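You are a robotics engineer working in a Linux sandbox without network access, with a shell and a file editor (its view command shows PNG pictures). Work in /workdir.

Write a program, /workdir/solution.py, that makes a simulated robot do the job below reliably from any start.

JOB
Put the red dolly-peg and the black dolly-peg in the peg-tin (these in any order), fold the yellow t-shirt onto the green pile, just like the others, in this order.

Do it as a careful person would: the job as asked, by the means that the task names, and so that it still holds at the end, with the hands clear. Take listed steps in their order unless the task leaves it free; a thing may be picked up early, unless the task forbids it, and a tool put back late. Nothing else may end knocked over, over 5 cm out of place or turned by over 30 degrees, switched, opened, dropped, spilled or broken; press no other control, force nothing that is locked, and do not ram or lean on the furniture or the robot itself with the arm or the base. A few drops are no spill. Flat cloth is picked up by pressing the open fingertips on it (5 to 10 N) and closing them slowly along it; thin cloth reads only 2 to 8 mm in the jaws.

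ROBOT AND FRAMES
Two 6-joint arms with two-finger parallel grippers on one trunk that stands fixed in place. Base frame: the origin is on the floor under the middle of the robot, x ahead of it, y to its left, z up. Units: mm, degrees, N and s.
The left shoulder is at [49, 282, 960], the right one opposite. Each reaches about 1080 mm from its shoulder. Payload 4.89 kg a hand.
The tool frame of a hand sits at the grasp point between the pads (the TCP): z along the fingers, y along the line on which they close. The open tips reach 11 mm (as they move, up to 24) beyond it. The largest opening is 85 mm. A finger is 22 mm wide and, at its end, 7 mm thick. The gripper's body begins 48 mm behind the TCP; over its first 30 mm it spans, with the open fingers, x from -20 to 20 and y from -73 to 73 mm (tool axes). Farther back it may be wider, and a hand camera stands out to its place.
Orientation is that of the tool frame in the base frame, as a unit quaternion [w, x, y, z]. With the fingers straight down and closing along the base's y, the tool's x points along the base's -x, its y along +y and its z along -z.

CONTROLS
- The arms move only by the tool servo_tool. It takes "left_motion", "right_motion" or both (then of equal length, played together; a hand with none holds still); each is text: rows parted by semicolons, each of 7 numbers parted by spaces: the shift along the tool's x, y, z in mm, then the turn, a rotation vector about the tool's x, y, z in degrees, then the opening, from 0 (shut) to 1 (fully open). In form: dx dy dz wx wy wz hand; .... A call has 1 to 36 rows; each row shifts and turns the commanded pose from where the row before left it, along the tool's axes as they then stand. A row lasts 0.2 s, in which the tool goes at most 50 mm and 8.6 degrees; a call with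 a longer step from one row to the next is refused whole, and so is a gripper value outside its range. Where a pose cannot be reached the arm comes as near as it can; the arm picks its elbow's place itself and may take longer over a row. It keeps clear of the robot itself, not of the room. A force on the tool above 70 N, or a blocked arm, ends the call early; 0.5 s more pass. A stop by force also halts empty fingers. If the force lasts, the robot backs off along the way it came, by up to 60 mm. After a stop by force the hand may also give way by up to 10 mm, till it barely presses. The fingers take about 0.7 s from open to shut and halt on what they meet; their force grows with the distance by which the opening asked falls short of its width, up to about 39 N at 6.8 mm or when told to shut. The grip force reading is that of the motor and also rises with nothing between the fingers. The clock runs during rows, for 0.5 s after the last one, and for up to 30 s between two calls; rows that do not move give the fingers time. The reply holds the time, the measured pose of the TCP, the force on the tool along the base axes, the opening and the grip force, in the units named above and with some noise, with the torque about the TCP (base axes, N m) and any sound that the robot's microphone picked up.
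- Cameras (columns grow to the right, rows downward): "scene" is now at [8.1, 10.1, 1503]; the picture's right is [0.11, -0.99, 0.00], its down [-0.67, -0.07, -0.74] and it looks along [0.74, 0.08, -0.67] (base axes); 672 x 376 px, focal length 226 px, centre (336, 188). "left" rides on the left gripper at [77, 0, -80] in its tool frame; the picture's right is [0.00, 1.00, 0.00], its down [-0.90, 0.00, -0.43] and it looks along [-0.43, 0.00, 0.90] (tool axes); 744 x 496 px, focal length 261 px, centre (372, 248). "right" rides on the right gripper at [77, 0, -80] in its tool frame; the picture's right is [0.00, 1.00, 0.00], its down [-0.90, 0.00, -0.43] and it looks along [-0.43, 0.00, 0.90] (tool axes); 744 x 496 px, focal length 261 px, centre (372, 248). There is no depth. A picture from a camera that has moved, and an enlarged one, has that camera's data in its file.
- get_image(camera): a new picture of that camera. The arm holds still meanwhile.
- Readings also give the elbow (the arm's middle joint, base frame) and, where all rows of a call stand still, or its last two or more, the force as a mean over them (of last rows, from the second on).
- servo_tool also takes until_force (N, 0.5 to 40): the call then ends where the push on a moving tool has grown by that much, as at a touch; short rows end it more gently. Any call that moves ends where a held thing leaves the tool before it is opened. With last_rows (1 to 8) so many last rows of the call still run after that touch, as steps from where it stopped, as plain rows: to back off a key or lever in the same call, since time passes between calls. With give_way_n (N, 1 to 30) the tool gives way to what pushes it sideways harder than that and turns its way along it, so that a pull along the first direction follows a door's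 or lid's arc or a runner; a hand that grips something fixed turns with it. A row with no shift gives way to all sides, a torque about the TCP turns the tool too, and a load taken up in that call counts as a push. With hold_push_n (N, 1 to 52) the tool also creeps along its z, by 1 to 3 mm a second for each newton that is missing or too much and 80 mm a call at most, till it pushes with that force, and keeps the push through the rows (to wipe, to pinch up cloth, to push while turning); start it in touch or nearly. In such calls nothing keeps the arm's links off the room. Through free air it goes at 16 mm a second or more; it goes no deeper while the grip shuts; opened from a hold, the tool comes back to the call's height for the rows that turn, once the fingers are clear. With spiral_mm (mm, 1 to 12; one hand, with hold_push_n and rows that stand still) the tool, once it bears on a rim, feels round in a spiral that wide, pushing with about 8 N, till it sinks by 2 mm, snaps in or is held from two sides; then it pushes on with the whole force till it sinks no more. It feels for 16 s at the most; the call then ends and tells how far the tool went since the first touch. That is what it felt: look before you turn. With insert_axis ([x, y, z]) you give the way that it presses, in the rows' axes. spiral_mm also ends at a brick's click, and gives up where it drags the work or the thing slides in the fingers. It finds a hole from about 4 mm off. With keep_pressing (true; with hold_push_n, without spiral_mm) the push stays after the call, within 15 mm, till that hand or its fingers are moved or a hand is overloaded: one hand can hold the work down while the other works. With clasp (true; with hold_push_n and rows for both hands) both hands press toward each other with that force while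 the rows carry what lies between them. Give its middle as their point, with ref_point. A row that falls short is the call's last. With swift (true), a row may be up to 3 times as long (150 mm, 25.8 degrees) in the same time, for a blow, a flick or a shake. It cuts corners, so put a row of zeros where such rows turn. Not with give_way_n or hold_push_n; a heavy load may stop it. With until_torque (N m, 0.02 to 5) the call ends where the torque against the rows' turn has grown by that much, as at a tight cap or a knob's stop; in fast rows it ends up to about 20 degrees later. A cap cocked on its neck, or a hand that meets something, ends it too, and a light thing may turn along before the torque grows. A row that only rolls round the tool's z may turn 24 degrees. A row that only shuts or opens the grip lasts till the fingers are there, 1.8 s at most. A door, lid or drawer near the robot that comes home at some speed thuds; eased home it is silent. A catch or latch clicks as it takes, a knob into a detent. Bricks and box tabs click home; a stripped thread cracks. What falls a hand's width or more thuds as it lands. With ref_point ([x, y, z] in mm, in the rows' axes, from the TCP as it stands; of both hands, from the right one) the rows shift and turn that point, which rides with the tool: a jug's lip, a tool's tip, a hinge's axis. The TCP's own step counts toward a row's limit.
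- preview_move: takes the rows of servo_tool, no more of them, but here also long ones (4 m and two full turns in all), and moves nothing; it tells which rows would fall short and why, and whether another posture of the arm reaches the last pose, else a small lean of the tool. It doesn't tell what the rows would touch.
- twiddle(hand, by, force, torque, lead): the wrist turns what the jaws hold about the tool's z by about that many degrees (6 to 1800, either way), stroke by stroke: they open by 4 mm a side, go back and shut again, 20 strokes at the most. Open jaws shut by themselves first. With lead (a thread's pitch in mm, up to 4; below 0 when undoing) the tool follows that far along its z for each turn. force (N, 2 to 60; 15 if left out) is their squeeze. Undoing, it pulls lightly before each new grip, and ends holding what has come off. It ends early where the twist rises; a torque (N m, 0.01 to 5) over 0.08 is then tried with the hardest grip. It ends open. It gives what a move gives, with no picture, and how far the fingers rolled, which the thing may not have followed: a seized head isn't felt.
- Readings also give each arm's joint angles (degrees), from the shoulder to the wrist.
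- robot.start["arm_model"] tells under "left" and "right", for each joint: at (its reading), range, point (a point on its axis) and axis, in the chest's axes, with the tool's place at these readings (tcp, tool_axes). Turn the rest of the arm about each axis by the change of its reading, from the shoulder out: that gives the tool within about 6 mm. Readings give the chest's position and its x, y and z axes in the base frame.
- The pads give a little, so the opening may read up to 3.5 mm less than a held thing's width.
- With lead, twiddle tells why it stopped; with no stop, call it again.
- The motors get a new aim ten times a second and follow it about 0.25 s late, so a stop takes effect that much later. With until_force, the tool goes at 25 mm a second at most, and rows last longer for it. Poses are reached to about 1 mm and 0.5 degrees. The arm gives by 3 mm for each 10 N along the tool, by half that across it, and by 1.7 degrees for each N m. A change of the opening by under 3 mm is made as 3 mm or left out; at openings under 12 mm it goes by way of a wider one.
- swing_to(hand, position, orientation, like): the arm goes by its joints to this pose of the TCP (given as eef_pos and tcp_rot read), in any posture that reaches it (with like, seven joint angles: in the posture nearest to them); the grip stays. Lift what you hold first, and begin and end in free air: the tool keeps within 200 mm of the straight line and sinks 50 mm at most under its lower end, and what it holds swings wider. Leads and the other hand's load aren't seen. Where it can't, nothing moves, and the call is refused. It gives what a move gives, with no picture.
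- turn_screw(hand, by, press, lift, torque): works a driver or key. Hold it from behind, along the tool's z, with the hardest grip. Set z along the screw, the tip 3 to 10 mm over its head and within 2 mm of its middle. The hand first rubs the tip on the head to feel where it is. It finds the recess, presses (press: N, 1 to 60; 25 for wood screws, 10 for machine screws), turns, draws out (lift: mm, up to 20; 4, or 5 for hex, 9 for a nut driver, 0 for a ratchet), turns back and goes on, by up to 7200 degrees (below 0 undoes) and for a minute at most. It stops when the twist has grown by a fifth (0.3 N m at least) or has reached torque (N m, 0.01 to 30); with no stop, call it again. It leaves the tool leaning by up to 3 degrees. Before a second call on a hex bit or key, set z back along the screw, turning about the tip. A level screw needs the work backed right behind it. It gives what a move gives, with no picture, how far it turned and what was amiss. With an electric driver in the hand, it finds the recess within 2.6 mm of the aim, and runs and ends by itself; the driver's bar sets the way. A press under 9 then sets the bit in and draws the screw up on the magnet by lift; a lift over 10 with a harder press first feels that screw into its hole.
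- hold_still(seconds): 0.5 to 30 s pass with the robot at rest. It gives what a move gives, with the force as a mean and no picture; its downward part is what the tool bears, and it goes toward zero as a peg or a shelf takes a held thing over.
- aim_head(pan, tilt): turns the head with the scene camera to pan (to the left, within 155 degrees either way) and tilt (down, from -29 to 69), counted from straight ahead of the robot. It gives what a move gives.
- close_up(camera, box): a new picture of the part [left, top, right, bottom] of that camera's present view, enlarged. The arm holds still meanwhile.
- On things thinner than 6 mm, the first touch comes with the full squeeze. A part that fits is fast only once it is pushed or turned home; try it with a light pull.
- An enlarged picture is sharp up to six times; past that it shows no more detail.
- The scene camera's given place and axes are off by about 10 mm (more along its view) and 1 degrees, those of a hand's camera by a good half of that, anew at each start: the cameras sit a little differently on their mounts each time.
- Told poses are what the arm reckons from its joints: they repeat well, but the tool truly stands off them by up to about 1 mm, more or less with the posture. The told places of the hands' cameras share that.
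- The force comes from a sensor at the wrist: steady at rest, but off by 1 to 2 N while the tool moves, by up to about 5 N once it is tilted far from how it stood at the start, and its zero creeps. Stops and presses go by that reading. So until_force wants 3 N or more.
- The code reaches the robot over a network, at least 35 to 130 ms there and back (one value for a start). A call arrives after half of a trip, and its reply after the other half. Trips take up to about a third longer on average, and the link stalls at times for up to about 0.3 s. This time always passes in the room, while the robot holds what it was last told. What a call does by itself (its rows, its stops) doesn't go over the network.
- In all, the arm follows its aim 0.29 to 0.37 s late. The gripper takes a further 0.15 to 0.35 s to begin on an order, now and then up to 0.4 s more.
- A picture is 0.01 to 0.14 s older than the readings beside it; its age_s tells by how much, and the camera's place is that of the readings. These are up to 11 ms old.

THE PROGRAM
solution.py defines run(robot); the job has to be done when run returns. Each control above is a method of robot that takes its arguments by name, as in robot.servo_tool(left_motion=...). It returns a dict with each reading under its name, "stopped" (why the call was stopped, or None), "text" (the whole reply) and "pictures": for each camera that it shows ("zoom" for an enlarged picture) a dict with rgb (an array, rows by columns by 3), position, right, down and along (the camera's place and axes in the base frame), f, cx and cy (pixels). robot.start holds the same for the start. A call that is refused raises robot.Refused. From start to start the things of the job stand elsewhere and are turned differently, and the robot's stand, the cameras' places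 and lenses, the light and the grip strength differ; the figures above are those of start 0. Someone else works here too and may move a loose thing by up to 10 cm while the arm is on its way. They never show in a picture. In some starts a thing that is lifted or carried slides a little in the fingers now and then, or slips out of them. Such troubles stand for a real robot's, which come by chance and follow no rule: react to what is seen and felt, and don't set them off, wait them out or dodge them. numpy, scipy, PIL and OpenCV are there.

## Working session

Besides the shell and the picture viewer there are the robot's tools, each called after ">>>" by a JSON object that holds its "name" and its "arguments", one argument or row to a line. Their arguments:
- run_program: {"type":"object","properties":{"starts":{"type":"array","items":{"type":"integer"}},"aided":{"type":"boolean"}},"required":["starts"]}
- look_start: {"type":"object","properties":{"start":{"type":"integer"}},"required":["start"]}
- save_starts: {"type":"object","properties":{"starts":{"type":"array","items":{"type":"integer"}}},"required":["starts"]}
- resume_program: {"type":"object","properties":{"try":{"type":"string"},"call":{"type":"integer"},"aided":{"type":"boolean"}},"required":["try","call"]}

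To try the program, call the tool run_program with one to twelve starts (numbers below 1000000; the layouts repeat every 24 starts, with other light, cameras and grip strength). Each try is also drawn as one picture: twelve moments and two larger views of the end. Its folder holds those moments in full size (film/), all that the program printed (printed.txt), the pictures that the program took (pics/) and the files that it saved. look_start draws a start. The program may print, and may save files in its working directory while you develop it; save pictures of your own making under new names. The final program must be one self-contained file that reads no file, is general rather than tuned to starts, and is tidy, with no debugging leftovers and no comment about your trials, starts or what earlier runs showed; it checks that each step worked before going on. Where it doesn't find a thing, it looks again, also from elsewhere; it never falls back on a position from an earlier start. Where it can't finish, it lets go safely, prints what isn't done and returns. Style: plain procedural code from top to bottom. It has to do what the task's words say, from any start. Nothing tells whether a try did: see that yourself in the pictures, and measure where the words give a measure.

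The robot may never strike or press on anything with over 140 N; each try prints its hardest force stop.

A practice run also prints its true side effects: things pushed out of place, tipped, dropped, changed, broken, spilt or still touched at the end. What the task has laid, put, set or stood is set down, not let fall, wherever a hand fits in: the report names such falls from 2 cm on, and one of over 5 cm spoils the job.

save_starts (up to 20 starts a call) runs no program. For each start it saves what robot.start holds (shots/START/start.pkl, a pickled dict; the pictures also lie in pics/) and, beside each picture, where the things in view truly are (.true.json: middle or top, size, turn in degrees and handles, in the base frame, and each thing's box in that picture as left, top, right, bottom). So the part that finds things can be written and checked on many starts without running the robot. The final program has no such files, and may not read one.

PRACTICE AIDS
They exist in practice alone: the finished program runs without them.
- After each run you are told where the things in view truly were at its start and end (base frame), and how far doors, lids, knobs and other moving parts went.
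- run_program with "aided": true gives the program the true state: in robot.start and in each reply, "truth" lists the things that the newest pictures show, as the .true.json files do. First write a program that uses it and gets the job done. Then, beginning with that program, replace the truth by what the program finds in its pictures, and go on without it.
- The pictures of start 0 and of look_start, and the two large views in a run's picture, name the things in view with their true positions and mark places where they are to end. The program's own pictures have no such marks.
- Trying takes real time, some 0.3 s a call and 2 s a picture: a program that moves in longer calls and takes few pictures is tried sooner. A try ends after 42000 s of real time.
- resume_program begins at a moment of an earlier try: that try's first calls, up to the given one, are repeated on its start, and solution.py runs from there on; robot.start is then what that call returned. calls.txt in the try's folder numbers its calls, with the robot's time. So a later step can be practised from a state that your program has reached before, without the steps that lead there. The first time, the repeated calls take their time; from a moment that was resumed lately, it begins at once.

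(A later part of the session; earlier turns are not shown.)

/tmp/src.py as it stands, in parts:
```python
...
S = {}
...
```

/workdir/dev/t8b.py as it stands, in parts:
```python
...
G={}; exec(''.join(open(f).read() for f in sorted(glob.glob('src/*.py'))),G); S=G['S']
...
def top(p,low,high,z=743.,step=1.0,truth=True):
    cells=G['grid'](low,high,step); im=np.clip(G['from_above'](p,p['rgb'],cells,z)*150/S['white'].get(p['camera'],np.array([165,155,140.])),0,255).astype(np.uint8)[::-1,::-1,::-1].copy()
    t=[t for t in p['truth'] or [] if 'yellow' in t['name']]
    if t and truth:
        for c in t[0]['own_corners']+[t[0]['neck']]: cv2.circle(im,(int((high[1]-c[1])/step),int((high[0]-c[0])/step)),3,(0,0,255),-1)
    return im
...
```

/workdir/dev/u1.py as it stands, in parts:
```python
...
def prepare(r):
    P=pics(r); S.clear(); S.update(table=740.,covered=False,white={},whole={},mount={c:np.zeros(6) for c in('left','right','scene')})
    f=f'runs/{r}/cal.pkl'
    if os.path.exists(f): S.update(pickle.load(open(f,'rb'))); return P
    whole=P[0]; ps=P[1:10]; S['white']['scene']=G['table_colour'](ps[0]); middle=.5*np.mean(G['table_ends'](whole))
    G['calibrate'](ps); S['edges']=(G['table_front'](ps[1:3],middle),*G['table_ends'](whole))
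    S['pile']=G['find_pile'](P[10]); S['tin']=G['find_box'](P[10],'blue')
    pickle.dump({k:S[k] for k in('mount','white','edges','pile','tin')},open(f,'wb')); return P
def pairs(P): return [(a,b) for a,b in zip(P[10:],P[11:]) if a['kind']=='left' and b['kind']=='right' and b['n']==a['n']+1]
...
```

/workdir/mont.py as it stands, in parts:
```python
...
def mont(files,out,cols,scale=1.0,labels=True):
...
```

```bash
cd /workdir && cat dev/u1.py | head -60; cat dev/u10.py; cat src/e_cloth.py
```

```text
import sys; sys.path.insert(0,'dev')
from t8b import *
import json,re,multiprocessing as mp
G['say']=G['tag']=G['dev_look']=lambda *a:0
def pics(r):
    out=[]
    for f in sorted(glob.glob(f'runs/{r}/pics/*.png')):
        n,c=os.path.basename(f)[:-4].split('_'); j=json.load(open(f[:-4]+'.json'))
        p={k:np.array(v) if isinstance(v,list) else v for k,v in j.items()}
        p.update(rgb=np.ascontiguousarray(cv2.imread(f)[...,::-1]),n=int(n),kind=c,truth=None,camera=c if c!='zoom' else 'scene' if p['position'][2]>1400 else 'right'); out.append(p)
    return [p for p in out if p['n']]
def prepare(r):
    P=pics(r); S.clear(); S.update(table=740.,covered=False,white={},whole={},mount={c:np.zeros(6) for c in('left','right','scene')})
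    f=f'runs/{r}/cal.pkl'
    if os.path.exists(f): S.update(pickle.load(open(f,'rb'))); return P
    whole=P[0]; ps=P[1:10]; S['white']['scene']=G['table_colour'](ps[0]); middle=.5*np.mean(G['table_ends'](whole))
    G['calibrate'](ps); S['edges']=(G['table_front'](ps[1:3],middle),*G['table_ends'](whole))
    S['pile']=G['find_pile'](P[10]); S['tin']=G['find_box'](P[10],'blue')
    pickle.dump({k:S[k] for k in('mount','white','edges','pile','tin')},open(f,'wb')); return P
def pairs(P): return [(a,b) for a,b in zip(P[10:],P[11:]) if a['kind']=='left' and b['kind']=='right' and b['n']==a['n']+1]
def green_box(pair):
    px=lambda p:G['ndimage'].binary_fill_holes(G['morph'](G['colours'](p)['green'],cv2.MORPH_CLOSE,2))
    m=G['footprint'](pair,S['pile'][5]-4.,px)
    return None if m is None or m.sum()*4<30000 else G['rectangle'](G['outline_of'](m))
if __name__=='__main__':
    def f(r): prepare(r); return r,S['edges'],S['pile'].round()
    with mp.get_context('fork').Pool(2) as p:
        for x in p.map(f,runs(int(sys.argv[1]))): print(*x)
import sys; sys.path.insert(0,'dev')
from u1 import *
# replay the pile's moves of an unaided run from its pictures
def replay(r,show=True):
    P=prepare(r); st=pairs(P); base=dict(S); keep={k:G[k] for k in('look_down','travel','move','say')}
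    ym=lambda s:(s[0]['position'][1]+s[1]['position'][1])/2
    boxes=[green_box(s) for s in st]
    lays=[k for k in range(2,len(st)) if boxes[k] is None and boxes[k-2] is not None and abs(G['wrap'](boxes[k-2][3],180))<20 and G['footprint'](st[k],56.) is not None
          and np.linalg.norm(G['table_cells']()[G['footprint'](st[k],56.)].mean(0)-boxes[k-2][0])<45 and abs(ym(st[k])-boxes[k-2][0][1])<25]
    lay=lays[-1]
    while lay-1 in lays: lay-=1
    for k0 in range(lay-10,lay-2):
        if boxes[k0] is None: continue
        S.clear(); S.update(base); S['pile']=np.array([*boxes[k0][0],base['pile'][2],*base['pile'][3:]]); pos=[k0]; ev=[]
        def look_down(m):
            s=st[pos[0]]; pos[0]+=1
            if abs(ym(s)-m)>45: raise IndexError
            ev.append(('look',s)); return s
        G.update(look_down=look_down,travel=lambda g:0,move=lambda w,**k:ev.append(('move',w)),say=lambda *a:ev.append(a))
        try:
            S['home']=base['pile'].copy()
            for _ in range(6):
                G['look_at_pile']()
                if pos[0]<lay-1 and abs(G['wrap'](boxes[pos[0]][3]-boxes[pos[0]-1][3],180))<15 and np.linalg.norm(boxes[pos[0]][0]-boxes[pos[0]-1][0])>15: S['pile']=np.array([*boxes[pos[0]][0],*S['pile'][2:]])
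                else: break
            G['face_pile'](180.)
            if pos[0]!=lay-1: continue
            pos[0]=lay+1; S['covered']=True; ev.append(('laid',))
            G['look_at_pile']()
            if abs(G['wrap'](S['home'][2]-S['pile'][2]))>15: G['face_pile'](S['home'][2])
        except (IndexError,TypeError,G['GiveUp']) as e:
            if not any(x[0]=='laid' for x in ev): continue
        G.update(keep); return ev
    G.update(keep); return []
def text(r):
    out=[r]
    for e in replay(r):
        if e[0]=='look': out.append('   #%d'%e[1][0]['n'])
        if e[0]=='pile': last=e[1][2]; out[-1]+=' %s'%np.round(e[1]).astype(int)
        if e[0]=='cage': out.append('      stroke %.0f inward %.0f tilt %s %s'%(*e[2:5],'ENDS' if abs(G['wrap'](e[3]-last,180))<45 else 'sides'))
        if e[0]=='laid': out.append('   laid')
        if e[0]=='move' and len(e[1])==2:
            for h,w in e[1].items():
                out[-1]+='  %s: cam %s'%(h[0],'up' if w[1][1][2,0]>0 else 'down')
    return '\n'.join(out)
G['LOG']=dict(truth=None)
if __name__=='__main__':
    with mp.get_context('fork').Pool(2) as p:
        for x in p.map(text,sys.argv[1:] if '_' in sys.argv[1] else runs(int(sys.argv[1])),1): print(x)


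# ---------------------------------------------------------------- handling cloth

def tips_at(spot, height, rotation, opening):
    """The tool pose whose lowest point stands at a height, with the fingertips over a spot."""
    position = above(spot, 0.0) - tip_reach(opening) * rotation[..., 2]
    position[..., 2] = S["table"] + height - (rotation[..., 2, :] @ hand_shape(opening).T).min(-1)
    return position, rotation, opening


def carried(hand, spot, height, rotation, room=26.0):
    """A waypoint with the shut fingertips over a spot and room to open them, leant outward as far as the arm's reach asks."""
    leant = spin([*leftward(direction(outward(hand, spot))), 0], -np.arange(0.0, 84.0, 2.0)) @ rotation
    position = tips_at(spot, height, leant, room)[0]
    k = np.argmax(np.minimum(reach_left(hand, position, leant), 14.0))
    return position[k], leant[k], 0.0


def possible(hand, pose, boxes=("pile", "tin")):
    """Whether the arm reaches a pose, with its gripper clear of the pile and the tin."""
    points = pose[0] + hand_shape(max(pose[2], 26.0)) @ pose[1].T
    return reach_left(hand, *pose[:2]) > 5 and not any(
        ((box_distance(S[box], points) < 10) & (points[:, 2] < S["table"] + S[box][5] + 1.5)).any() for box in boxes)


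def ground(spot):
    """The height over the table of what lies under the cloth at a spot."""
    return S["pile"][5] + 2.0 if box_distance(S["pile"], spot) < 0 else 0.0


def stop(spot, height, turn=0.0, tilt=(0.0, 0.0)):
    """A stop on a hand's way: it has turned by some degrees there, and its fingers point aside by a vector of degrees."""
    return spot, height, turn, np.asarray(tilt)


def job(spot, closing, stops, weight=0.3, upright=False):
    """A pinch at a spot, best closing along a heading, and the stops through which it is carried."""
    return dict(spot=spot, closing=closing, stops=stops, weight=weight, upright=upright)


def stances(hand, task):
    """The ways (cost, yaw, pitch, share of the tilts) in which a hand reaches a job's spot with both fingertips level."""
    offset, pitch = grid((-180, -35), (180, 36), 5.0).reshape(-1, 2).T
    yaw = wrap(offset + task["closing"])
    rotation = tool(yaw, pitch)
    low, high = (tips_at(task["spot"], ground(task["spot"]) + height, rotation, 30.0)[0] for height in (0.0, 70.0))
    fits = np.minimum(reach_left(hand, low, rotation), reach_left(hand, high, rotation)) > 8
    cost = (np.abs(pitch) + task["weight"] * np.abs(wrap(offset + 90, 180))
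            + 0.3 * np.maximum(np.abs(posture(hand, low, rotation)[1]) - 100, 0))
    best = {}
    for k in np.argsort(cost):
        if fits[k]:
            best.setdefault((round(offset[k] / 22.5), round(pitch[k] / 15)), (cost[k], yaw[k], pitch[k]))
    shares = (1.0, 0.6, 0.2) if task["stops"][-1][3].any() else (1.0,)
    return [(way[0] + 25.0 * (1 - share), *way[1:], share) for way in best.values() for share in shares]


def route(hand, task, yaw, pitch, share):
    """A hand's way of doing a job, or None if the arm cannot go it."""
    rotation, stops = tool(yaw, pitch), task["stops"]
    pitches = np.linspace(pitch, 0.0 if task["upright"] else np.clip(pitch, -20.0, 20.0), len(stops))
    wanted = [tool(yaw + turn, kept, share * np.linalg.norm(tilt), heading(tilt)) for (_, _, turn, tilt), kept in zip(stops, pitches)]
    way = [carried(hand, spot, height, best) for (spot, height, _, _), best in zip(stops, wanted)]
    if stops[-1][0][0] < S["edges"][0]:
        # Beyond the table's edge the gripper's body may sink below the top, so that the tips still end low.
        position, tilted, _ = way[-1]
        position[2] = min(position[2], S["table"] + stops[-1][1] + 20.0 - 22.0 * tilted[2, 2])
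    poses = [tips_at(task["spot"], ground(task["spot"]), rotation, 30.0)] + way
    if not all(possible(hand, pose) for pose in poses) or np.abs(np.diff([posture(hand, *pose[:2])[1] for pose in poses])).max() > 150:
        return None
    poses.append(drawn_back(hand, way[-1], 90.0, 0.0))
    return dict(spot=task["spot"], yaw=yaw, rotation=rotation, way=way, balls=[arm_balls(hand, *pose[:2]) for pose in poses],
                lean=max(np.degrees(Rotation.from_matrix(pose[1] @ best.T).magnitude()) for pose, best in zip(way, wanted)))


def plan_hands(tasks):
    """The cost and the routes of the best way in which hands do their jobs together, or (inf, None)."""
    routes = {}
    options = [[(hand, way) for way in stances(hand, task)] for hand, task in tasks.items()]
    for choice in sorted(itertools.product(*options), key=lambda choice: sum(way[0] for _, way in choice))[:4000]:
        for hand, way in choice:
            if (hand, way) not in routes:
                routes[hand, way] = route(hand, tasks[hand], *way[1:])
        plan = {option[0]: routes[option] for option in choice}
        if all(plan.values()) and (len(plan) == 1 or arms_gap(*(plan[hand]["balls"] for hand in HANDS)) > 18):
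            return sum(way[0] + 0.3 * plan[hand]["lean"] + 0.1 * np.linalg.norm(plan[hand]["spot"] - arm_base(hand)[:2])
                       for hand, way in choice), plan
    return np.inf, None


def cheapest(plans):
    return min(plans, key=lambda pair: pair[0], default=(np.inf, None))


def plan_jobs(*jobs):
    """Share one or two jobs between the hands in the best way."""
    return cheapest(plan_hands(dict(zip(hands, jobs))) for hands in (HANDS, HANDS[::-1]))


def holds_cloth(hand):
    return S["aim"][hand][2] < 1 and grip_width(hand) > 0.9


def held_spot(hand):
    position, rotation = S["aim"][hand][:2]
    return position + 22.0 * rotation[:, 2]


def through(*steps):
    return {hand: [step[hand] for step in steps] for hand in steps[0]}


def pinch(plan, opening, thickness=0.0, least=2.4):
    """Press the open fingertips on the cloth and close them along it, anew and wider where a hand gets too little."""
    def poses(height, width):
        return {hand: tips_at(plan[hand]["spot"], ground(plan[hand]["spot"]) + thickness + height, plan[hand]["rotation"], width)
                for hand in hands}

    hands = list(plan)
    travel({**{hand: parked(hand) for hand in HANDS}, **poses(70.0, opening)})
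    for wide in (opening, opening + 10.0):
        rows = path(poses(9.0, wide), 130.0)
        steps = [poses(height, wide) for height in (4.0, 1.0, -0.5)]
        steps += [poses(0.2 if k % 2 == 0 else -0.5, width) for k, width in enumerate((0.8 * wide, 0.6 * wide, 13.0, 0, 0, 0, 0))]
        play({hand: rows[hand] + [step[hand] for step in steps] for hand in hands})
        weak = [hand for hand in hands if holds_cloth(hand) and grip_width(hand) >= least and S["reply"][hand + "_finger_force"] < 15]
        if weak:
            play({hand: [(*S["aim"][hand][:2], width) for width in (max(grip_width(hand), 3.5) + 2.0, 0.0)] for hand in weak})
        hands = [hand for hand in hands if not holds_cloth(hand) or grip_width(hand) < least]
        if not hands or wide > opening:
            break
        play(through(poses(3.0, wide), poses(9.0, wide + 10.0), poses(9.0, wide + 10.0)))
        least = 0.0
    return all(holds_cloth(hand) for hand in plan)


def drawn_back(hand, pose, distance, opening):
    """A pose with the fingers open and drawn back out of the cloth, within the arm's reach."""
    position = pose[0] - distance * unit(pose[1][:, 2] - 0.3 * UP)
    position[:2] -= np.clip(6.0 - posture(hand, position, pose[1])[0], 0, 40) * direction(outward(hand, position))
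    return position, pose[1], opening


def let_go(rows, opening=28.0):
    """Play rows for the hands, then open the fingers and draw them back; tell whether that went as meant."""
    stopped = play({hand: rows[hand] + [drawn_back(hand, rows[hand][-1], distance, opening) for distance in (0.0, 12.0, 40.0, 70.0)]
                    for hand in rows})
    if stopped:
        set_down()
    return not stopped


def set_down():
    """Lay down whatever cloth the hands still hold: in place if it is low, else drawn out over the free table by one hand."""
    holding = [hand for hand in HANDS if holds_cloth(hand)]
    if holding and held_spot(holding[0])[2] > S["table"] + 140:
        hand, other = holding[0], OTHER[holding[0]]
        set_opening({other: 40.0})
        move({other: [(place(other) + [*-60 * direction(outward(other, place(other))), 40], None, None), parked(other)]}, 400.0)
        upright = tool(outward(hand, place(hand)))
        middle, way = np.array([S["edges"][0] + 170, work_middle() + 50]), np.array([0.0, SIDE[hand]])
        move({hand: [carried(hand, middle + along * way, height, upright)
                     for along, height in ((-120, 480.0), (-120, 400.0), (60, 170.0), (240, 20.0))]})
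    elif holding:
        move({hand: carried(hand, held_spot(hand)[:2], ground(held_spot(hand)) + 15.0, S["aim"][hand][1]) for hand in holding})
    set_opening({hand: max(S["aim"][hand][2], 34.0) for hand in HANDS})


def carry(plan, opening, thickness=0.0, least=0.0, speed=170.0):
    """Pinch, go the planned routes and let go; tell whether that went as planned."""
    if not (plan and pinch(plan, opening, thickness, least)):
        set_down()
        return False
    return let_go(path({hand: plan[hand]["way"] for hand in plan}, speed))


# ---------------------------------------------------------------- spreading the shirt

def work_middle():
    """The y at which the shirt is spread and folded."""
    return float(np.clip(max(S["pile"][1] + 410.0, S["tin"][1] + 235.0), 0.0, 150.0))


def firm_spots(seen, depth):
    """The spots well inside the shirt's outline that have level ground under them."""
    spots = seen["spots"]
    inside = value_at(seen["inside"], spots) * ((np.abs(box_distance(S["pile"], spots)) > 20) & (spots[:, 0] > S["edges"][0] + 22))
    return spots[inside >= min(depth, inside.max())]


def drag_near(seen):
    """Draw the whole shirt over the table to where both hands reach it."""
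    shift = np.array([S["edges"][0] + 170, work_middle()]) - seen["middle"]
    spots, closing = firm_spots(seen, 18.0), heading(far_tips(seen, 0.0)[0][1]) + 90
    for lead in (0.0, 0.25, 0.5, 1.0) if len(seen["spots"]) * CELL ** 2 < 50000 else (1.0, 0.5, 0.0):
        spot = spots[np.linalg.norm(spots - seen["middle"] - lead * shift, axis=1).argmin()]
        height = 14.0 + (S["pile"][5] + 20) * (box_distance(S["pile"], np.linspace(spot, spot + shift, 12)).min() < 50)
        plan = plan_jobs(job(spot, closing, [stop(spot, height), stop(spot + 0.9 * shift, height), stop(spot + shift, 14.0)]))[1]
        if plan:
            return carry(plan, 45.0, 3.0)
    raise GiveUp("the shirt lies out of reach")


def shake_out():
    """Undo the shirt's folds: lift it with one hand and draw it out over the table, then again by the end that hung lowest."""
    way = direction(180.0)
    for _ in range(2):
        seen = look_at_shirt(None, 8.0)
        spots = firm_spots(seen, 16.0)
        spot = spots[np.argmax(spots @ way - 0.3 * np.abs((spots - seen["middle"]) @ leftward(way)))]
        near = np.array([S["edges"][0] + 170, spot[1]])
        plan = plan_jobs(job(spot, heading(way) + 90, [stop(spot, ground(spot) + 60), stop(near, 470.0)], 0.1, True))[1]
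        say('shake', spot, plan and {h: (round(r['yaw']), round(r['lean'])) for h, r in plan.items()})
        if plan is None:
            drag_near(seen)
        elif pinch(plan, 28.0, 2.0, 0.0):
            move({hand: plan[hand]["way"] for hand in plan}, speed=260.0)
            way = np.array([0.0, -SIDE[next(iter(plan))]])
        set_down()


def plan_hold(tips, inset, by_hem, swapped=False):
    """Plan to pinch two tips of the shirt and to lift it up between the hands, which face the robot side by side."""
    plans = []
    for left, right in (tips, tips[::-1]):
        spots = dict(left=left[0] - inset * left[1], right=right[0] - inset * right[1])
        start, span = (spots["left"] + spots["right"]) / 2, spots["left"] - spots["right"]
        turn, apart = wrap(90 - heading(span)), np.linalg.norm(span) - 4
        if abs(turn) > 115 or (swapped and turn > -45):
            continue
        shift = np.array([S["edges"][0] + 130, work_middle()]) - start
        tasks = {}
        for hand, tip in zip(HANDS, (left, right)):
            stops = [stop(start + share * shift + SIDE[hand] * apart / 2 * direction(heading(span) + share * turn),
                          55 + 415 * share, share * turn) for share in (0.0, 0.25, 0.5, 0.75, 1.0)]
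            tasks[hand] = job(spots[hand], heading(tip[1]) if by_hem else heading(span) + 90, stops, upright=True)
        plans.append(plan_hands(tasks))
    return cheapest(plans)


def both(middle, height, apart, line):
    """Waypoints that hold the shirt out along a heading (from the right hand to the left), each hand turned with it."""
    ways = {}
    for hand in HANDS:
        spot = middle + SIDE[hand] * apart / 2 * direction(line)
        ways[hand] = carried(hand, spot, height, tool(np.clip(line + S["twist"][hand], *outward(hand, spot) + np.array([-145, 145]))))
    return ways


def hold_up(plan):
    """Lift the pinched shirt between the hands and pull it taut; return how far apart they are, or None if it slips."""
    if move({hand: plan[hand]["way"] for hand in HANDS}, speed=300.0) or not all(map(holds_cloth, HANDS)):
        return None
    S["twist"] = {hand: heading(-S["aim"][hand][1][:, 0]) - 90 for hand in HANDS}
    middle = (held_spot("left") + held_spot("right"))[:2] / 2
    apart = np.linalg.norm(held_spot("left") - held_spot("right"))
    play(through(*[both(middle, 470.0, wide, 90.0) for wide in np.arange(apart + 10, max(apart + 20, 540.0), 10.0)]), until_force=3.2)
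    return np.linalg.norm(held_spot("left") - held_spot("right")) - 8.0 if all(map(holds_cloth, HANDS)) else None


def laying_way(end, way, apart, length):
    """Waypoints that lower the held shirt till it touches and draw it out along a heading, to end at a spot."""
    ahead, line = direction(way), wrap(way, 180) + 90
    stops = [(length + 25, length + 25), (length - 5, length - 10)]
    stops += [(share * length, 6 + share * (length - 16)) for share in (0.75, 0.5, 0.25, 0.1, 0.0)]
    middle = (held_spot("left") + held_spot("right"))[:2] / 2
    turning = [both(middle + share * (end - stops[0][0] * ahead - middle), 470.0, apart, 90 + share * (line - 90))
               for share in ((0.33, 0.67) if abs(line - 90) > 35 else ())]
    return through(*turning, *[both(end - behind * ahead, height, apart, line) for behind, height in stops])


def plan_laying(apart, length, ways, outline, margin, square):
    """Where the hands end and their heading on the way there, so that an outline (behind, aside) lies free and in reach."""
    near, _, left = S["edges"]
    ends = grid((near + 10, max(S["pile"][1] + 140, -200)), (1100.0, left - 100), 10.0).reshape(-1, 1, 2)
    choices = []
    for way in ways:
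        ahead, across = direction(way), direction(wrap(way, 180) + 90)
        points = ends - outline[:, :1] * ahead + outline[:, 1:] * across
        room = np.min([box_distance(S["pile"], points) - 15, box_distance(S["tin"], points) - 15,
                       points[..., 0] - near - margin, left - 10 - points[..., 1]], 0).min(1)
        far = np.max([np.linalg.norm(ends[:, 0] - back * ahead + SIDE[hand] * apart / 2 * across - arm_base(hand)[:2], axis=1)
                      for hand in HANDS for back in (0.0, length + 25)], 0)
        if square:
            cost = far + 6.0 * abs(wrap(way, 180)) - 8 * np.minimum(room, 0) + np.abs(ends[:, 0, 1] - work_middle())
        else:
            cost = far + 0.5 * abs(wrap(way, 180)) - 3 * np.minimum(room, 0) + 20 * np.maximum(far - 1058, 0)
        choices += [(cost[k], ends[k, 0], way) for k in np.argsort(cost)[:40]]
    for _, end, way in sorted(choices, key=lambda choice: choice[0]):
        poses = laying_way(end, way, apart, length)
        if (all(possible(hand, pose) for hand in HANDS for pose in poses[hand])
                and arms_gap(*([arm_balls(hand, *pose[:2]) for pose in poses[hand]] for hand in HANDS)) > 18):
            return end, way
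    return None


def lay_out(apart, by_hem):
    """Lay the held shirt out; return where the hands ended and their heading, or None.

    Hanging by its hem with its front to the robot, it is laid face down. With its back to the robot it is laid sideways,
    so that the hands can change corners."""
    length, print_shows = hanging_shirt()
    ways, margin = np.arange(-30.0, 31.0, 7.5), np.clip(415.0 - length, 10.0, 30.0)
    half = [(behind, max(apart / 2 + 25, 200) if behind < 100 else 200) for behind in np.linspace(-15, length, 7)]
    if by_hem and print_shows:
        ways, margin = ways + 180, 14.0
        half = [(-15, 160), (100, 160), (210, 185), (255, 215), (295, 225), (320, 205), (345, 175), (370, 140), (388, 95), (405, 52)]
    elif by_hem:
        ways, margin, half = [-89.0], 25.0, [(behind, 160) for behind in (-12, 200, length)]
    outline = np.array([(behind, aside * k) for behind, aside in half for k in (-1, 0, 1)])
    plan = plan_laying(apart, length, ways, outline, margin, by_hem and print_shows)
    say('lay', plan, apart, length, print_shows)
    if plan is None:
        set_down()
        return None
    rows = path(laying_way(*plan, apart, length), 230.0)
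    for hand in HANDS if by_hem else ():
        position, rotation, _ = rows[hand][-1]
        rows[hand] += [(position - drop * UP, rotation, width) for drop, width in ((4, 0), (6, 0), (6.7, 16), (6, 28), (6.7, 34))]
    return plan if let_go(rows, 34.0 if by_hem else 28.0) else None


def next_hold(seen, held, laid, rounds):
    """The name of the next hold and the two tips that it takes, after a hold that was laid out or after none."""
    flaw, *hem = find_hem(seen)
    say('flaw', flaw)
    if flaw < 5.0 and (held == "sleeves" or (held == "hem" and abs(laid[1]) < 120)):
        return "hem", hem
    if flaw < 8.5:
        return "sleeves", sleeve_ends(seen, hem[0][0], hem[1][0])
    if held == "hem":
        return "sleeves", sleeve_ends(seen, laid[0], laid[0] + leftward(direction(laid[1])))
    if held and rounds % 4 != 3:
        return "sleeves", trailing_tips(seen, direction(laid[1]))
    return "tips", far_tips(seen, 70.0 * bool(held))


def spread_shirt():
    """Lift the shirt by two tips, by its sleeves and by its hem in turn, till it lies flat; return what is seen and its lie."""
    held, laid, tries = None, None, 0
    for rounds in range(20):
        seen = look_at_shirt(laid and laid[0][1] - 200 * direction(laid[1])[1])
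        lie, misfit = fit_shirt(seen)
        say('fit', lie, misfit, unevenness(seen, lie), len(seen["print"]))
        if (misfit < min(2.2 + 0.5 * tries, 3.5) and unevenness(seen, lie) < min(11 + 2 * tries, 16)
                and len(seen["print"]) < 60 and abs(wrap(lie[2])) < 45 and lie[5] < min(26 + 6 * tries, 45)):
            return seen, lie
        step, tips = next_hold(seen, held, laid, rounds)
        by_hem = step == "hem"
        cost, plan = plan_hold(tips, 26.0 if by_hem else 20.0, by_hem, by_hem and held == "hem")
        for inset in () if by_hem or not held else (40.0, 65.0):
            plan = plan or plan_hold(tips, inset, False)[1]
        tag(step); say('cost', cost, np.array([tip[0] for tip in tips]), plan and {h: (r['spot'].round().tolist(), round(r['yaw']), round(r['lean'])) for h, r in plan.items()})
        astray = np.linalg.norm(seen["middle"] - (S["edges"][0] + 170, work_middle()))
        if (plan is None and astray > 70) or (not held and cost > 215 and astray > 150):
            drag_near(seen)
            held = laid = None
            continue
        for turn in (30.0, -30.0, 60.0, -60.0, 90.0):
            if plan is None:
                step, by_hem, plan = "tips", False, plan_hold(far_tips(seen, turn), 20.0, False)[1]
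        apart = hold_up(plan) if plan and pinch(plan, 33.0 if by_hem else 32.0) else None
        if apart is None:
            set_down()
        laid = apart and lay_out(apart, by_hem)
        held = laid and step
        tries += by_hem
    raise GiveUp("the shirt could not be spread out")
```

```bash
cd /workdir && cat > dev/u12.py <<'E'
from u1 import *
r=sys.argv[1]; lo,hi=int(sys.argv[2]),int(sys.argv[3]); P=prepare(r); ims=[]
for pair in pairs(P):
    if lo<=pair[0]['n']<=hi:
        p=pair[0]
        im=top(p,np.array([560.,-400]),np.array([1199.,399.]),z=745.,step=2.2,truth=False); im=np.clip(255*(im/255.)**.7,0,255).astype(np.uint8)
        cv2.putText(im,r[4:]+' #%d'%p['n'],(3,12),0,.45,(0,0,0)); ims.append(im)
mont(ims,sys.argv[4],5)
E
cd /workdir && PYTHONPATH=dev python3 dev/u12.py 020_start158 120 400 v/a.png
```

```text
Traceback (most recent call last):
  File "/workdir/dev/u12.py", line 1, in <module>
    from u1 import *
  File "/workdir/dev/u1.py", line 2, in <module>
    from t8b import *
  File "/workdir/dev/t8b.py", line 2, in <module>
    from tools import *
  File "/workdir/dev/tools.py", line 1, in <module>
    import pickle,numpy as np,cv2,sys,glob,os
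ModuleNotFoundError: No module named 'cv2'
```

View /workdir/v/a.png

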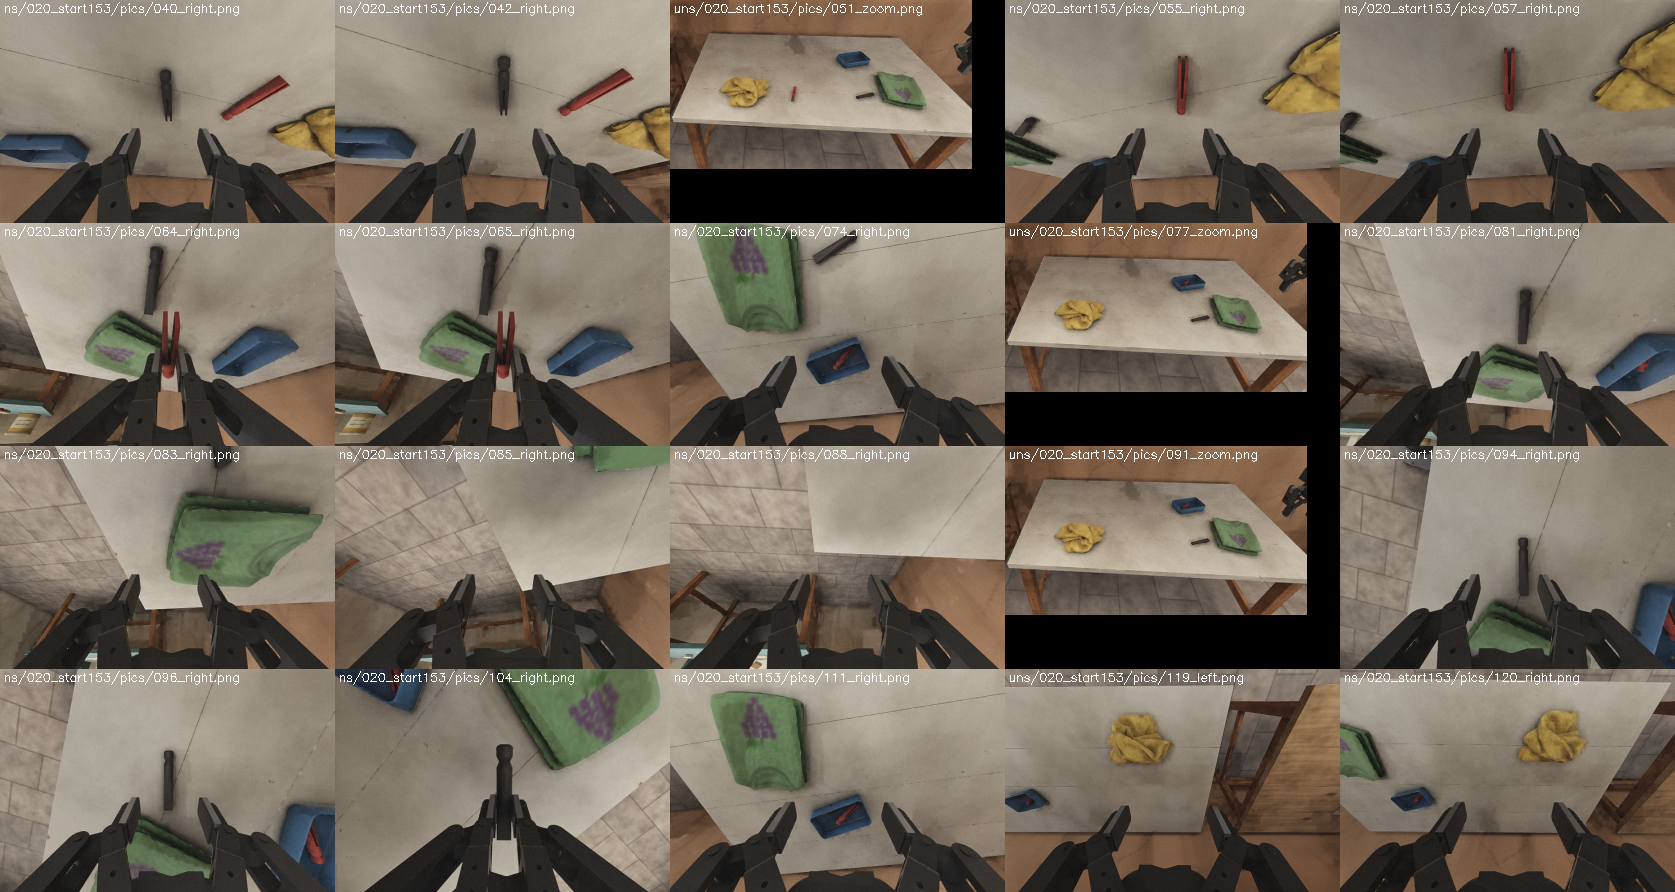

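```bash
cd /workdir && python3 dev/u12.py 020_start158 120 400 v/a.png
```

```text
(no output)
```

View /workdir/v/a.png

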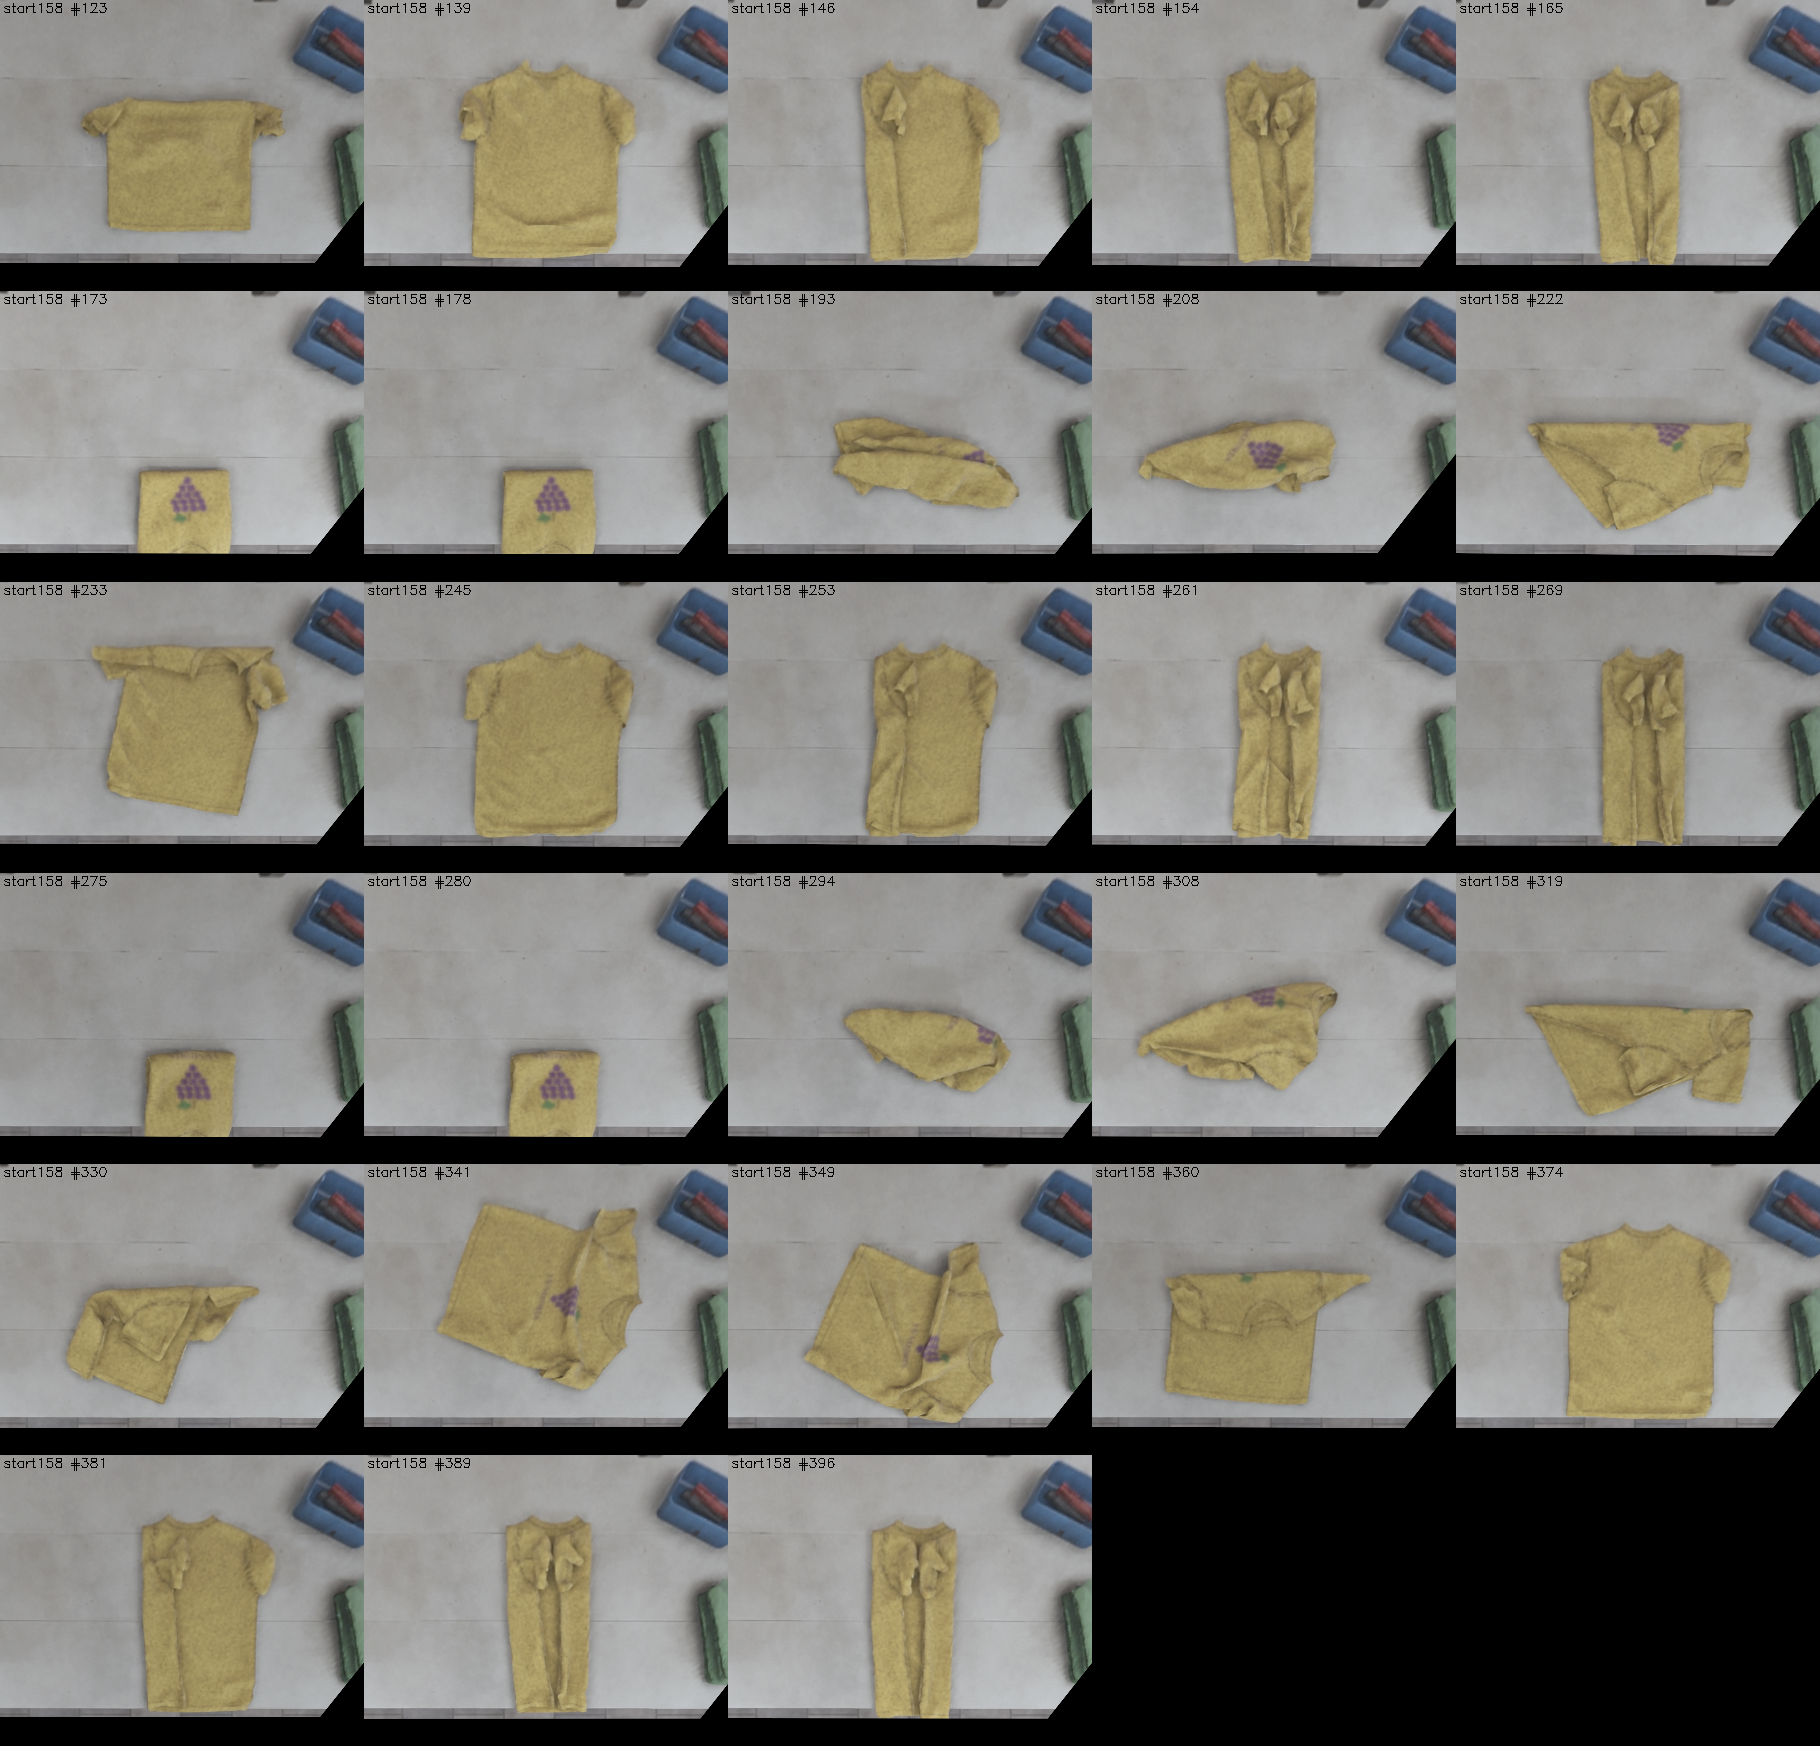

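```bash
cd /workdir && cat src/d_shirt.py | sed -n 1,140p; cat > dev/u13.py <<'E'
from u1 import *
r=sys.argv[1]; P=prepare(r); print(S['edges'],S['pile'].round(),{k:v.round(2) for k,v in S['mount'].items()})
for pair in pairs(P):
    if str(pair[0]['n']) in sys.argv[2:]:
        log=[]; G['say']=lambda *a:log.append(a)
        G['look_down']=lambda m:pair
        seen=G['look_at_shirt'](0.,14.)
        G['good_packet'](seen,1.)
        print(pair[0]['n'],[[np.round(x,1) if not isinstance(x,str) else x for x in l] for l in log])
E
python3 dev/u13.py 020_start158 173 275 404 531
```

```text
# ---------------------------------------------------------------- seeing the shirt

CELL = 2.0
BODY_WIDTH, BODY_LENGTH = 316.0, 438.0


def cloth_pixels(picture):
    """The pixels that show the yellow shirt, with its print."""
    if "cloth" not in picture:
        masks = colours(picture)
        parts = blobs(morph(masks["yellow"], cv2.MORPH_CLOSE, 2), 40)
        cloth = np.any([part for part in parts if part.sum() > 0.05 * parts[0].sum()] or [masks["yellow"] & False], 0)
        bridged = morph(cloth | masks["purple"], cv2.MORPH_CLOSE, 5) & morph(masks["purple"], cv2.MORPH_DILATE, 6)
        picture["cloth"] = ndimage.binary_fill_holes(ndimage.binary_propagation(cloth, mask=cloth | bridged))
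    return picture["cloth"]


def table_cells():
    near, right, left = S["edges"]
    return grid((near - 60, right), (1300.0, left), CELL)


def value_at(image, spots):
    """An image of the table's cells, read at spots."""
    index = (np.asarray(spots) - (S["edges"][0] - 60, S["edges"][1])) / CELL
    return ndimage.map_coordinates(image, np.moveaxis(index, -1, 0), order=1, mode="nearest")


def clear_pixels(picture):
    """The pixels in which a hand's own fingers cannot be."""
    rows, columns = np.indices(picture["rgb"].shape[:2])
    return (rows < picture["cy"] + 0.14 * picture["f"]) | (np.abs(columns - picture["cx"]) > 0.9 * picture["f"])


def footprint(pictures, level, pixels=cloth_pixels):
    """The cells that the shirt, or another thing's pixels, cover at a level over the table in all pictures that show them."""
    cells, z = table_cells(), S["table"] + level
    shown, denied = np.zeros((2, *cells.shape[:2]), bool)
    for picture in pictures:
        cloth = pixels(picture)
        shown |= from_above(picture, cloth, cells, z) > 0.5
        if picture["camera"] != "scene":
            denied |= from_above(picture, clear_pixels(picture) & ~cloth, cells, z) > 0.5
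    parts = blobs(morph(shown & ~denied, cv2.MORPH_OPEN, 1), 300)
    return ndimage.binary_fill_holes(parts[0]) if parts else None


def heights(pictures, mask, base):
    """The height of the cloth over each cell, from where its weave matches in two pictures."""
    part = ndimage.find_objects(morph(mask, cv2.MORPH_DILATE, 8).astype(int))[0]
    cells, weight = table_cells()[part], morph(mask, cv2.MORPH_ERODE, 1)[part].astype(np.float32)
    shades = [np.log(cv2.GaussianBlur(p["rgb"].astype(np.float32), (0, 0), 0.6)[..., :2].mean(2) + 6.0) for p in pictures]
    levels = np.arange(-4.0, 70.0, 2.0)
    scores = []
    for level in levels:
        seen = [from_above(p, shade, cells, S["table"] + base + level) for p, shade in zip(pictures, shades)]
        a, b = (np.clip(s - cv2.GaussianBlur(s, (0, 0), 2.5), -0.05, 0.05) * weight for s in seen)
        ab, aa, bb = (cv2.GaussianBlur(v, (0, 0), 4.0) for v in (a * b, a * a, b * b))
        scores.append(ab / np.sqrt(aa * bb + 1e-12) - 0.001 * level)
    result = np.zeros(mask.shape)
    result[part] = ndimage.median_filter(levels[np.argmax(scores, 0)], 5)
    return result * mask


def outline_of(mask):
    """Points about 2 mm apart round a footprint, anticlockwise."""
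    contour = max(cv2.findContours(mask.astype(np.uint8), cv2.RETR_EXTERNAL, cv2.CHAIN_APPROX_NONE)[0], key=len)[:, 0]
    points = ndimage.gaussian_filter1d(table_cells()[contour[:, 1], contour[:, 0]], 1.5, axis=0, mode="wrap")
    points = points if cv2.contourArea(points.astype(np.float32), True) > 0 else points[::-1]
    along = np.concatenate([[0.0], np.cumsum(np.linalg.norm(np.diff(points, axis=0), axis=1))])
    return np.stack([np.interp(np.arange(0.0, along[-1], CELL), along, points[:, k]) for k in (0, 1)], 1)


def corners_of(outline):
    """The outline's outer corners as (tip, outward direction, degrees by which the outline turns there)."""
    before, after = outline - np.roll(outline, 17, 0), np.roll(outline, -17, 0) - outline
    turn = wrap(np.degrees(np.arctan2(*after.T[::-1]) - np.arctan2(*before.T[::-1])))
    peaks = np.nonzero((turn >= ndimage.maximum_filter1d(turn, 25, mode="wrap")) & (turn > 27))[0]
    return [(outline[k], unit(unit(before[k]) - unit(after[k])), turn[k]) for k in peaks]


def describe(pictures, level=3.0, base=0.0):
    """What two pictures from above show of the shirt, or None."""
    mask = footprint(pictures, base + level)
    if mask is None:
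        return None
    cells, outline = table_cells(), outline_of(mask)
    printed = np.any([from_above(p, colours(p)["purple"], cells, S["table"] + base + level) > 0.5 for p in pictures], 0)
    inside = CELL * (ndimage.distance_transform_edt(mask) - ndimage.distance_transform_edt(~mask) + 0.5 - mask)
    return dict(spots=cells[mask], middle=cells[mask].mean(0), outline=outline, corners=corners_of(outline), inside=inside,
                height=heights(pictures, mask, base), print=cells[printed & (inside > 6)])


def look_down(middle):
    """Pictures of both hands' cameras from high over the near half of the table, either side of a y."""
    goals = {}
    for hand in HANDS:
        position = above((S["edges"][0] + 140, middle + 150.0 * SIDE[hand]), 390.0)
        while reach_left(hand, position, tool(0.0, 9.0)) < 10:
            position[:2] -= 10.0 * direction(outward(hand, position))
        goals[hand] = position, tool(0.0, 9.0), FULL_OPENING
    travel(goals)
    return [take(hand) for hand in HANDS]


def look_at_shirt(middle=None, level=3.0, base=0.0):
    """The shirt as seen from above a y, or else from above where the scene camera shows it."""
    for _ in range(4):
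        if middle is None:
            travel({hand: parked(hand) for hand in HANDS})
            rough = footprint([table_view()], 10.0)
            middle = np.mean(S["edges"][1:]) if rough is None else table_cells()[rough][:, 1].mean()
        seen = describe(look_down(middle), level, base)
        if seen is not None and abs(seen["middle"][1] - middle) < 130:
            return seen
        middle = seen and seen["middle"][1]
    raise GiveUp("the shirt was not found on the table")


def hanging_shirt():
    """How far the shirt hangs below the two hands that hold it, and whether its print faces the robot."""
    top = np.mean([held_spot(hand) for hand in HANDS], 0)
    picture = take("scene", [top + (x, y, z) for x in (-60, 60) for y in (-340, 340) for z in (-520, 60)])
    cloth = cloth_pixels(picture)
    if not cloth.any():
        return 400.0, True
    origin, ways = rays(picture, np.argwhere(cloth)[:, ::-1])
    lowest = np.percentile(origin[2] + ways[:, 2] * (top[0] - origin[0]) / ways[:, 0], 0.1)
    return np.clip(top[2] - lowest, 150.0, 450.0), colours(picture)["purple"][cloth].mean() > 0.004


def find_hem(seen):
    """The flaw and the two corners of the edge that is most like a hem: flat, straight and between two parallel sides."""
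    best = np.inf, None, None
    ups = np.arange(30.0, 160.0, 25.0)
    for first, second in itertools.permutations(seen["corners"], 2):
        span = second[0] - first[0]
        length, inward = np.linalg.norm(span), leftward(unit(span))
(np.float64(640.0), np.float64(-755.0), np.float64(650.0)) [ 801. -376.    8.  201.  169.   40.] {'left': array([ 7.95, -3.37,  9.67,  0.43,  0.2 ,  0.46]), 'right': array([-2.83,  3.92, -1.99,  0.39, -0.2 ,  0.87]), 'scene': array([  1.79,  -2.04, -10.87,  -0.75,   0.41,  -0.64])}
173 [['face', np.int64(589), array([ 6. , 57.1]), array([28., 32.])], ['packet', array([7.973e+02, 6.000e-01, 1.815e+02, 0.000e+00, 1.836e+02, 1.920e+02]), array([ 76., 106.,  17.,  72.,  78.])]]
275 [['face', np.int64(524), array([ 4.8, 62.4]), array([28., 34.])], ['packet', array([790.3, -16.2, 178.2,   0. , 171.1, 183.4]), array([115.,  55.,  20.,  46.,  83.])]]
404 [['face', np.int64(579), array([ 2.6, 64.5]), array([28., 32.])], ['packet', array([785.5, -14.1, 176.2,   0. , 169.1, 180.8]), array([142.,  40.,  43.,  37.,  78.])]]
531 [['packet', array([1026.6,   -5.4,  179.6,    0. ,  405.1,  169.7]), array([1198.,   25.,    5.,   11.,   inf])]]
```

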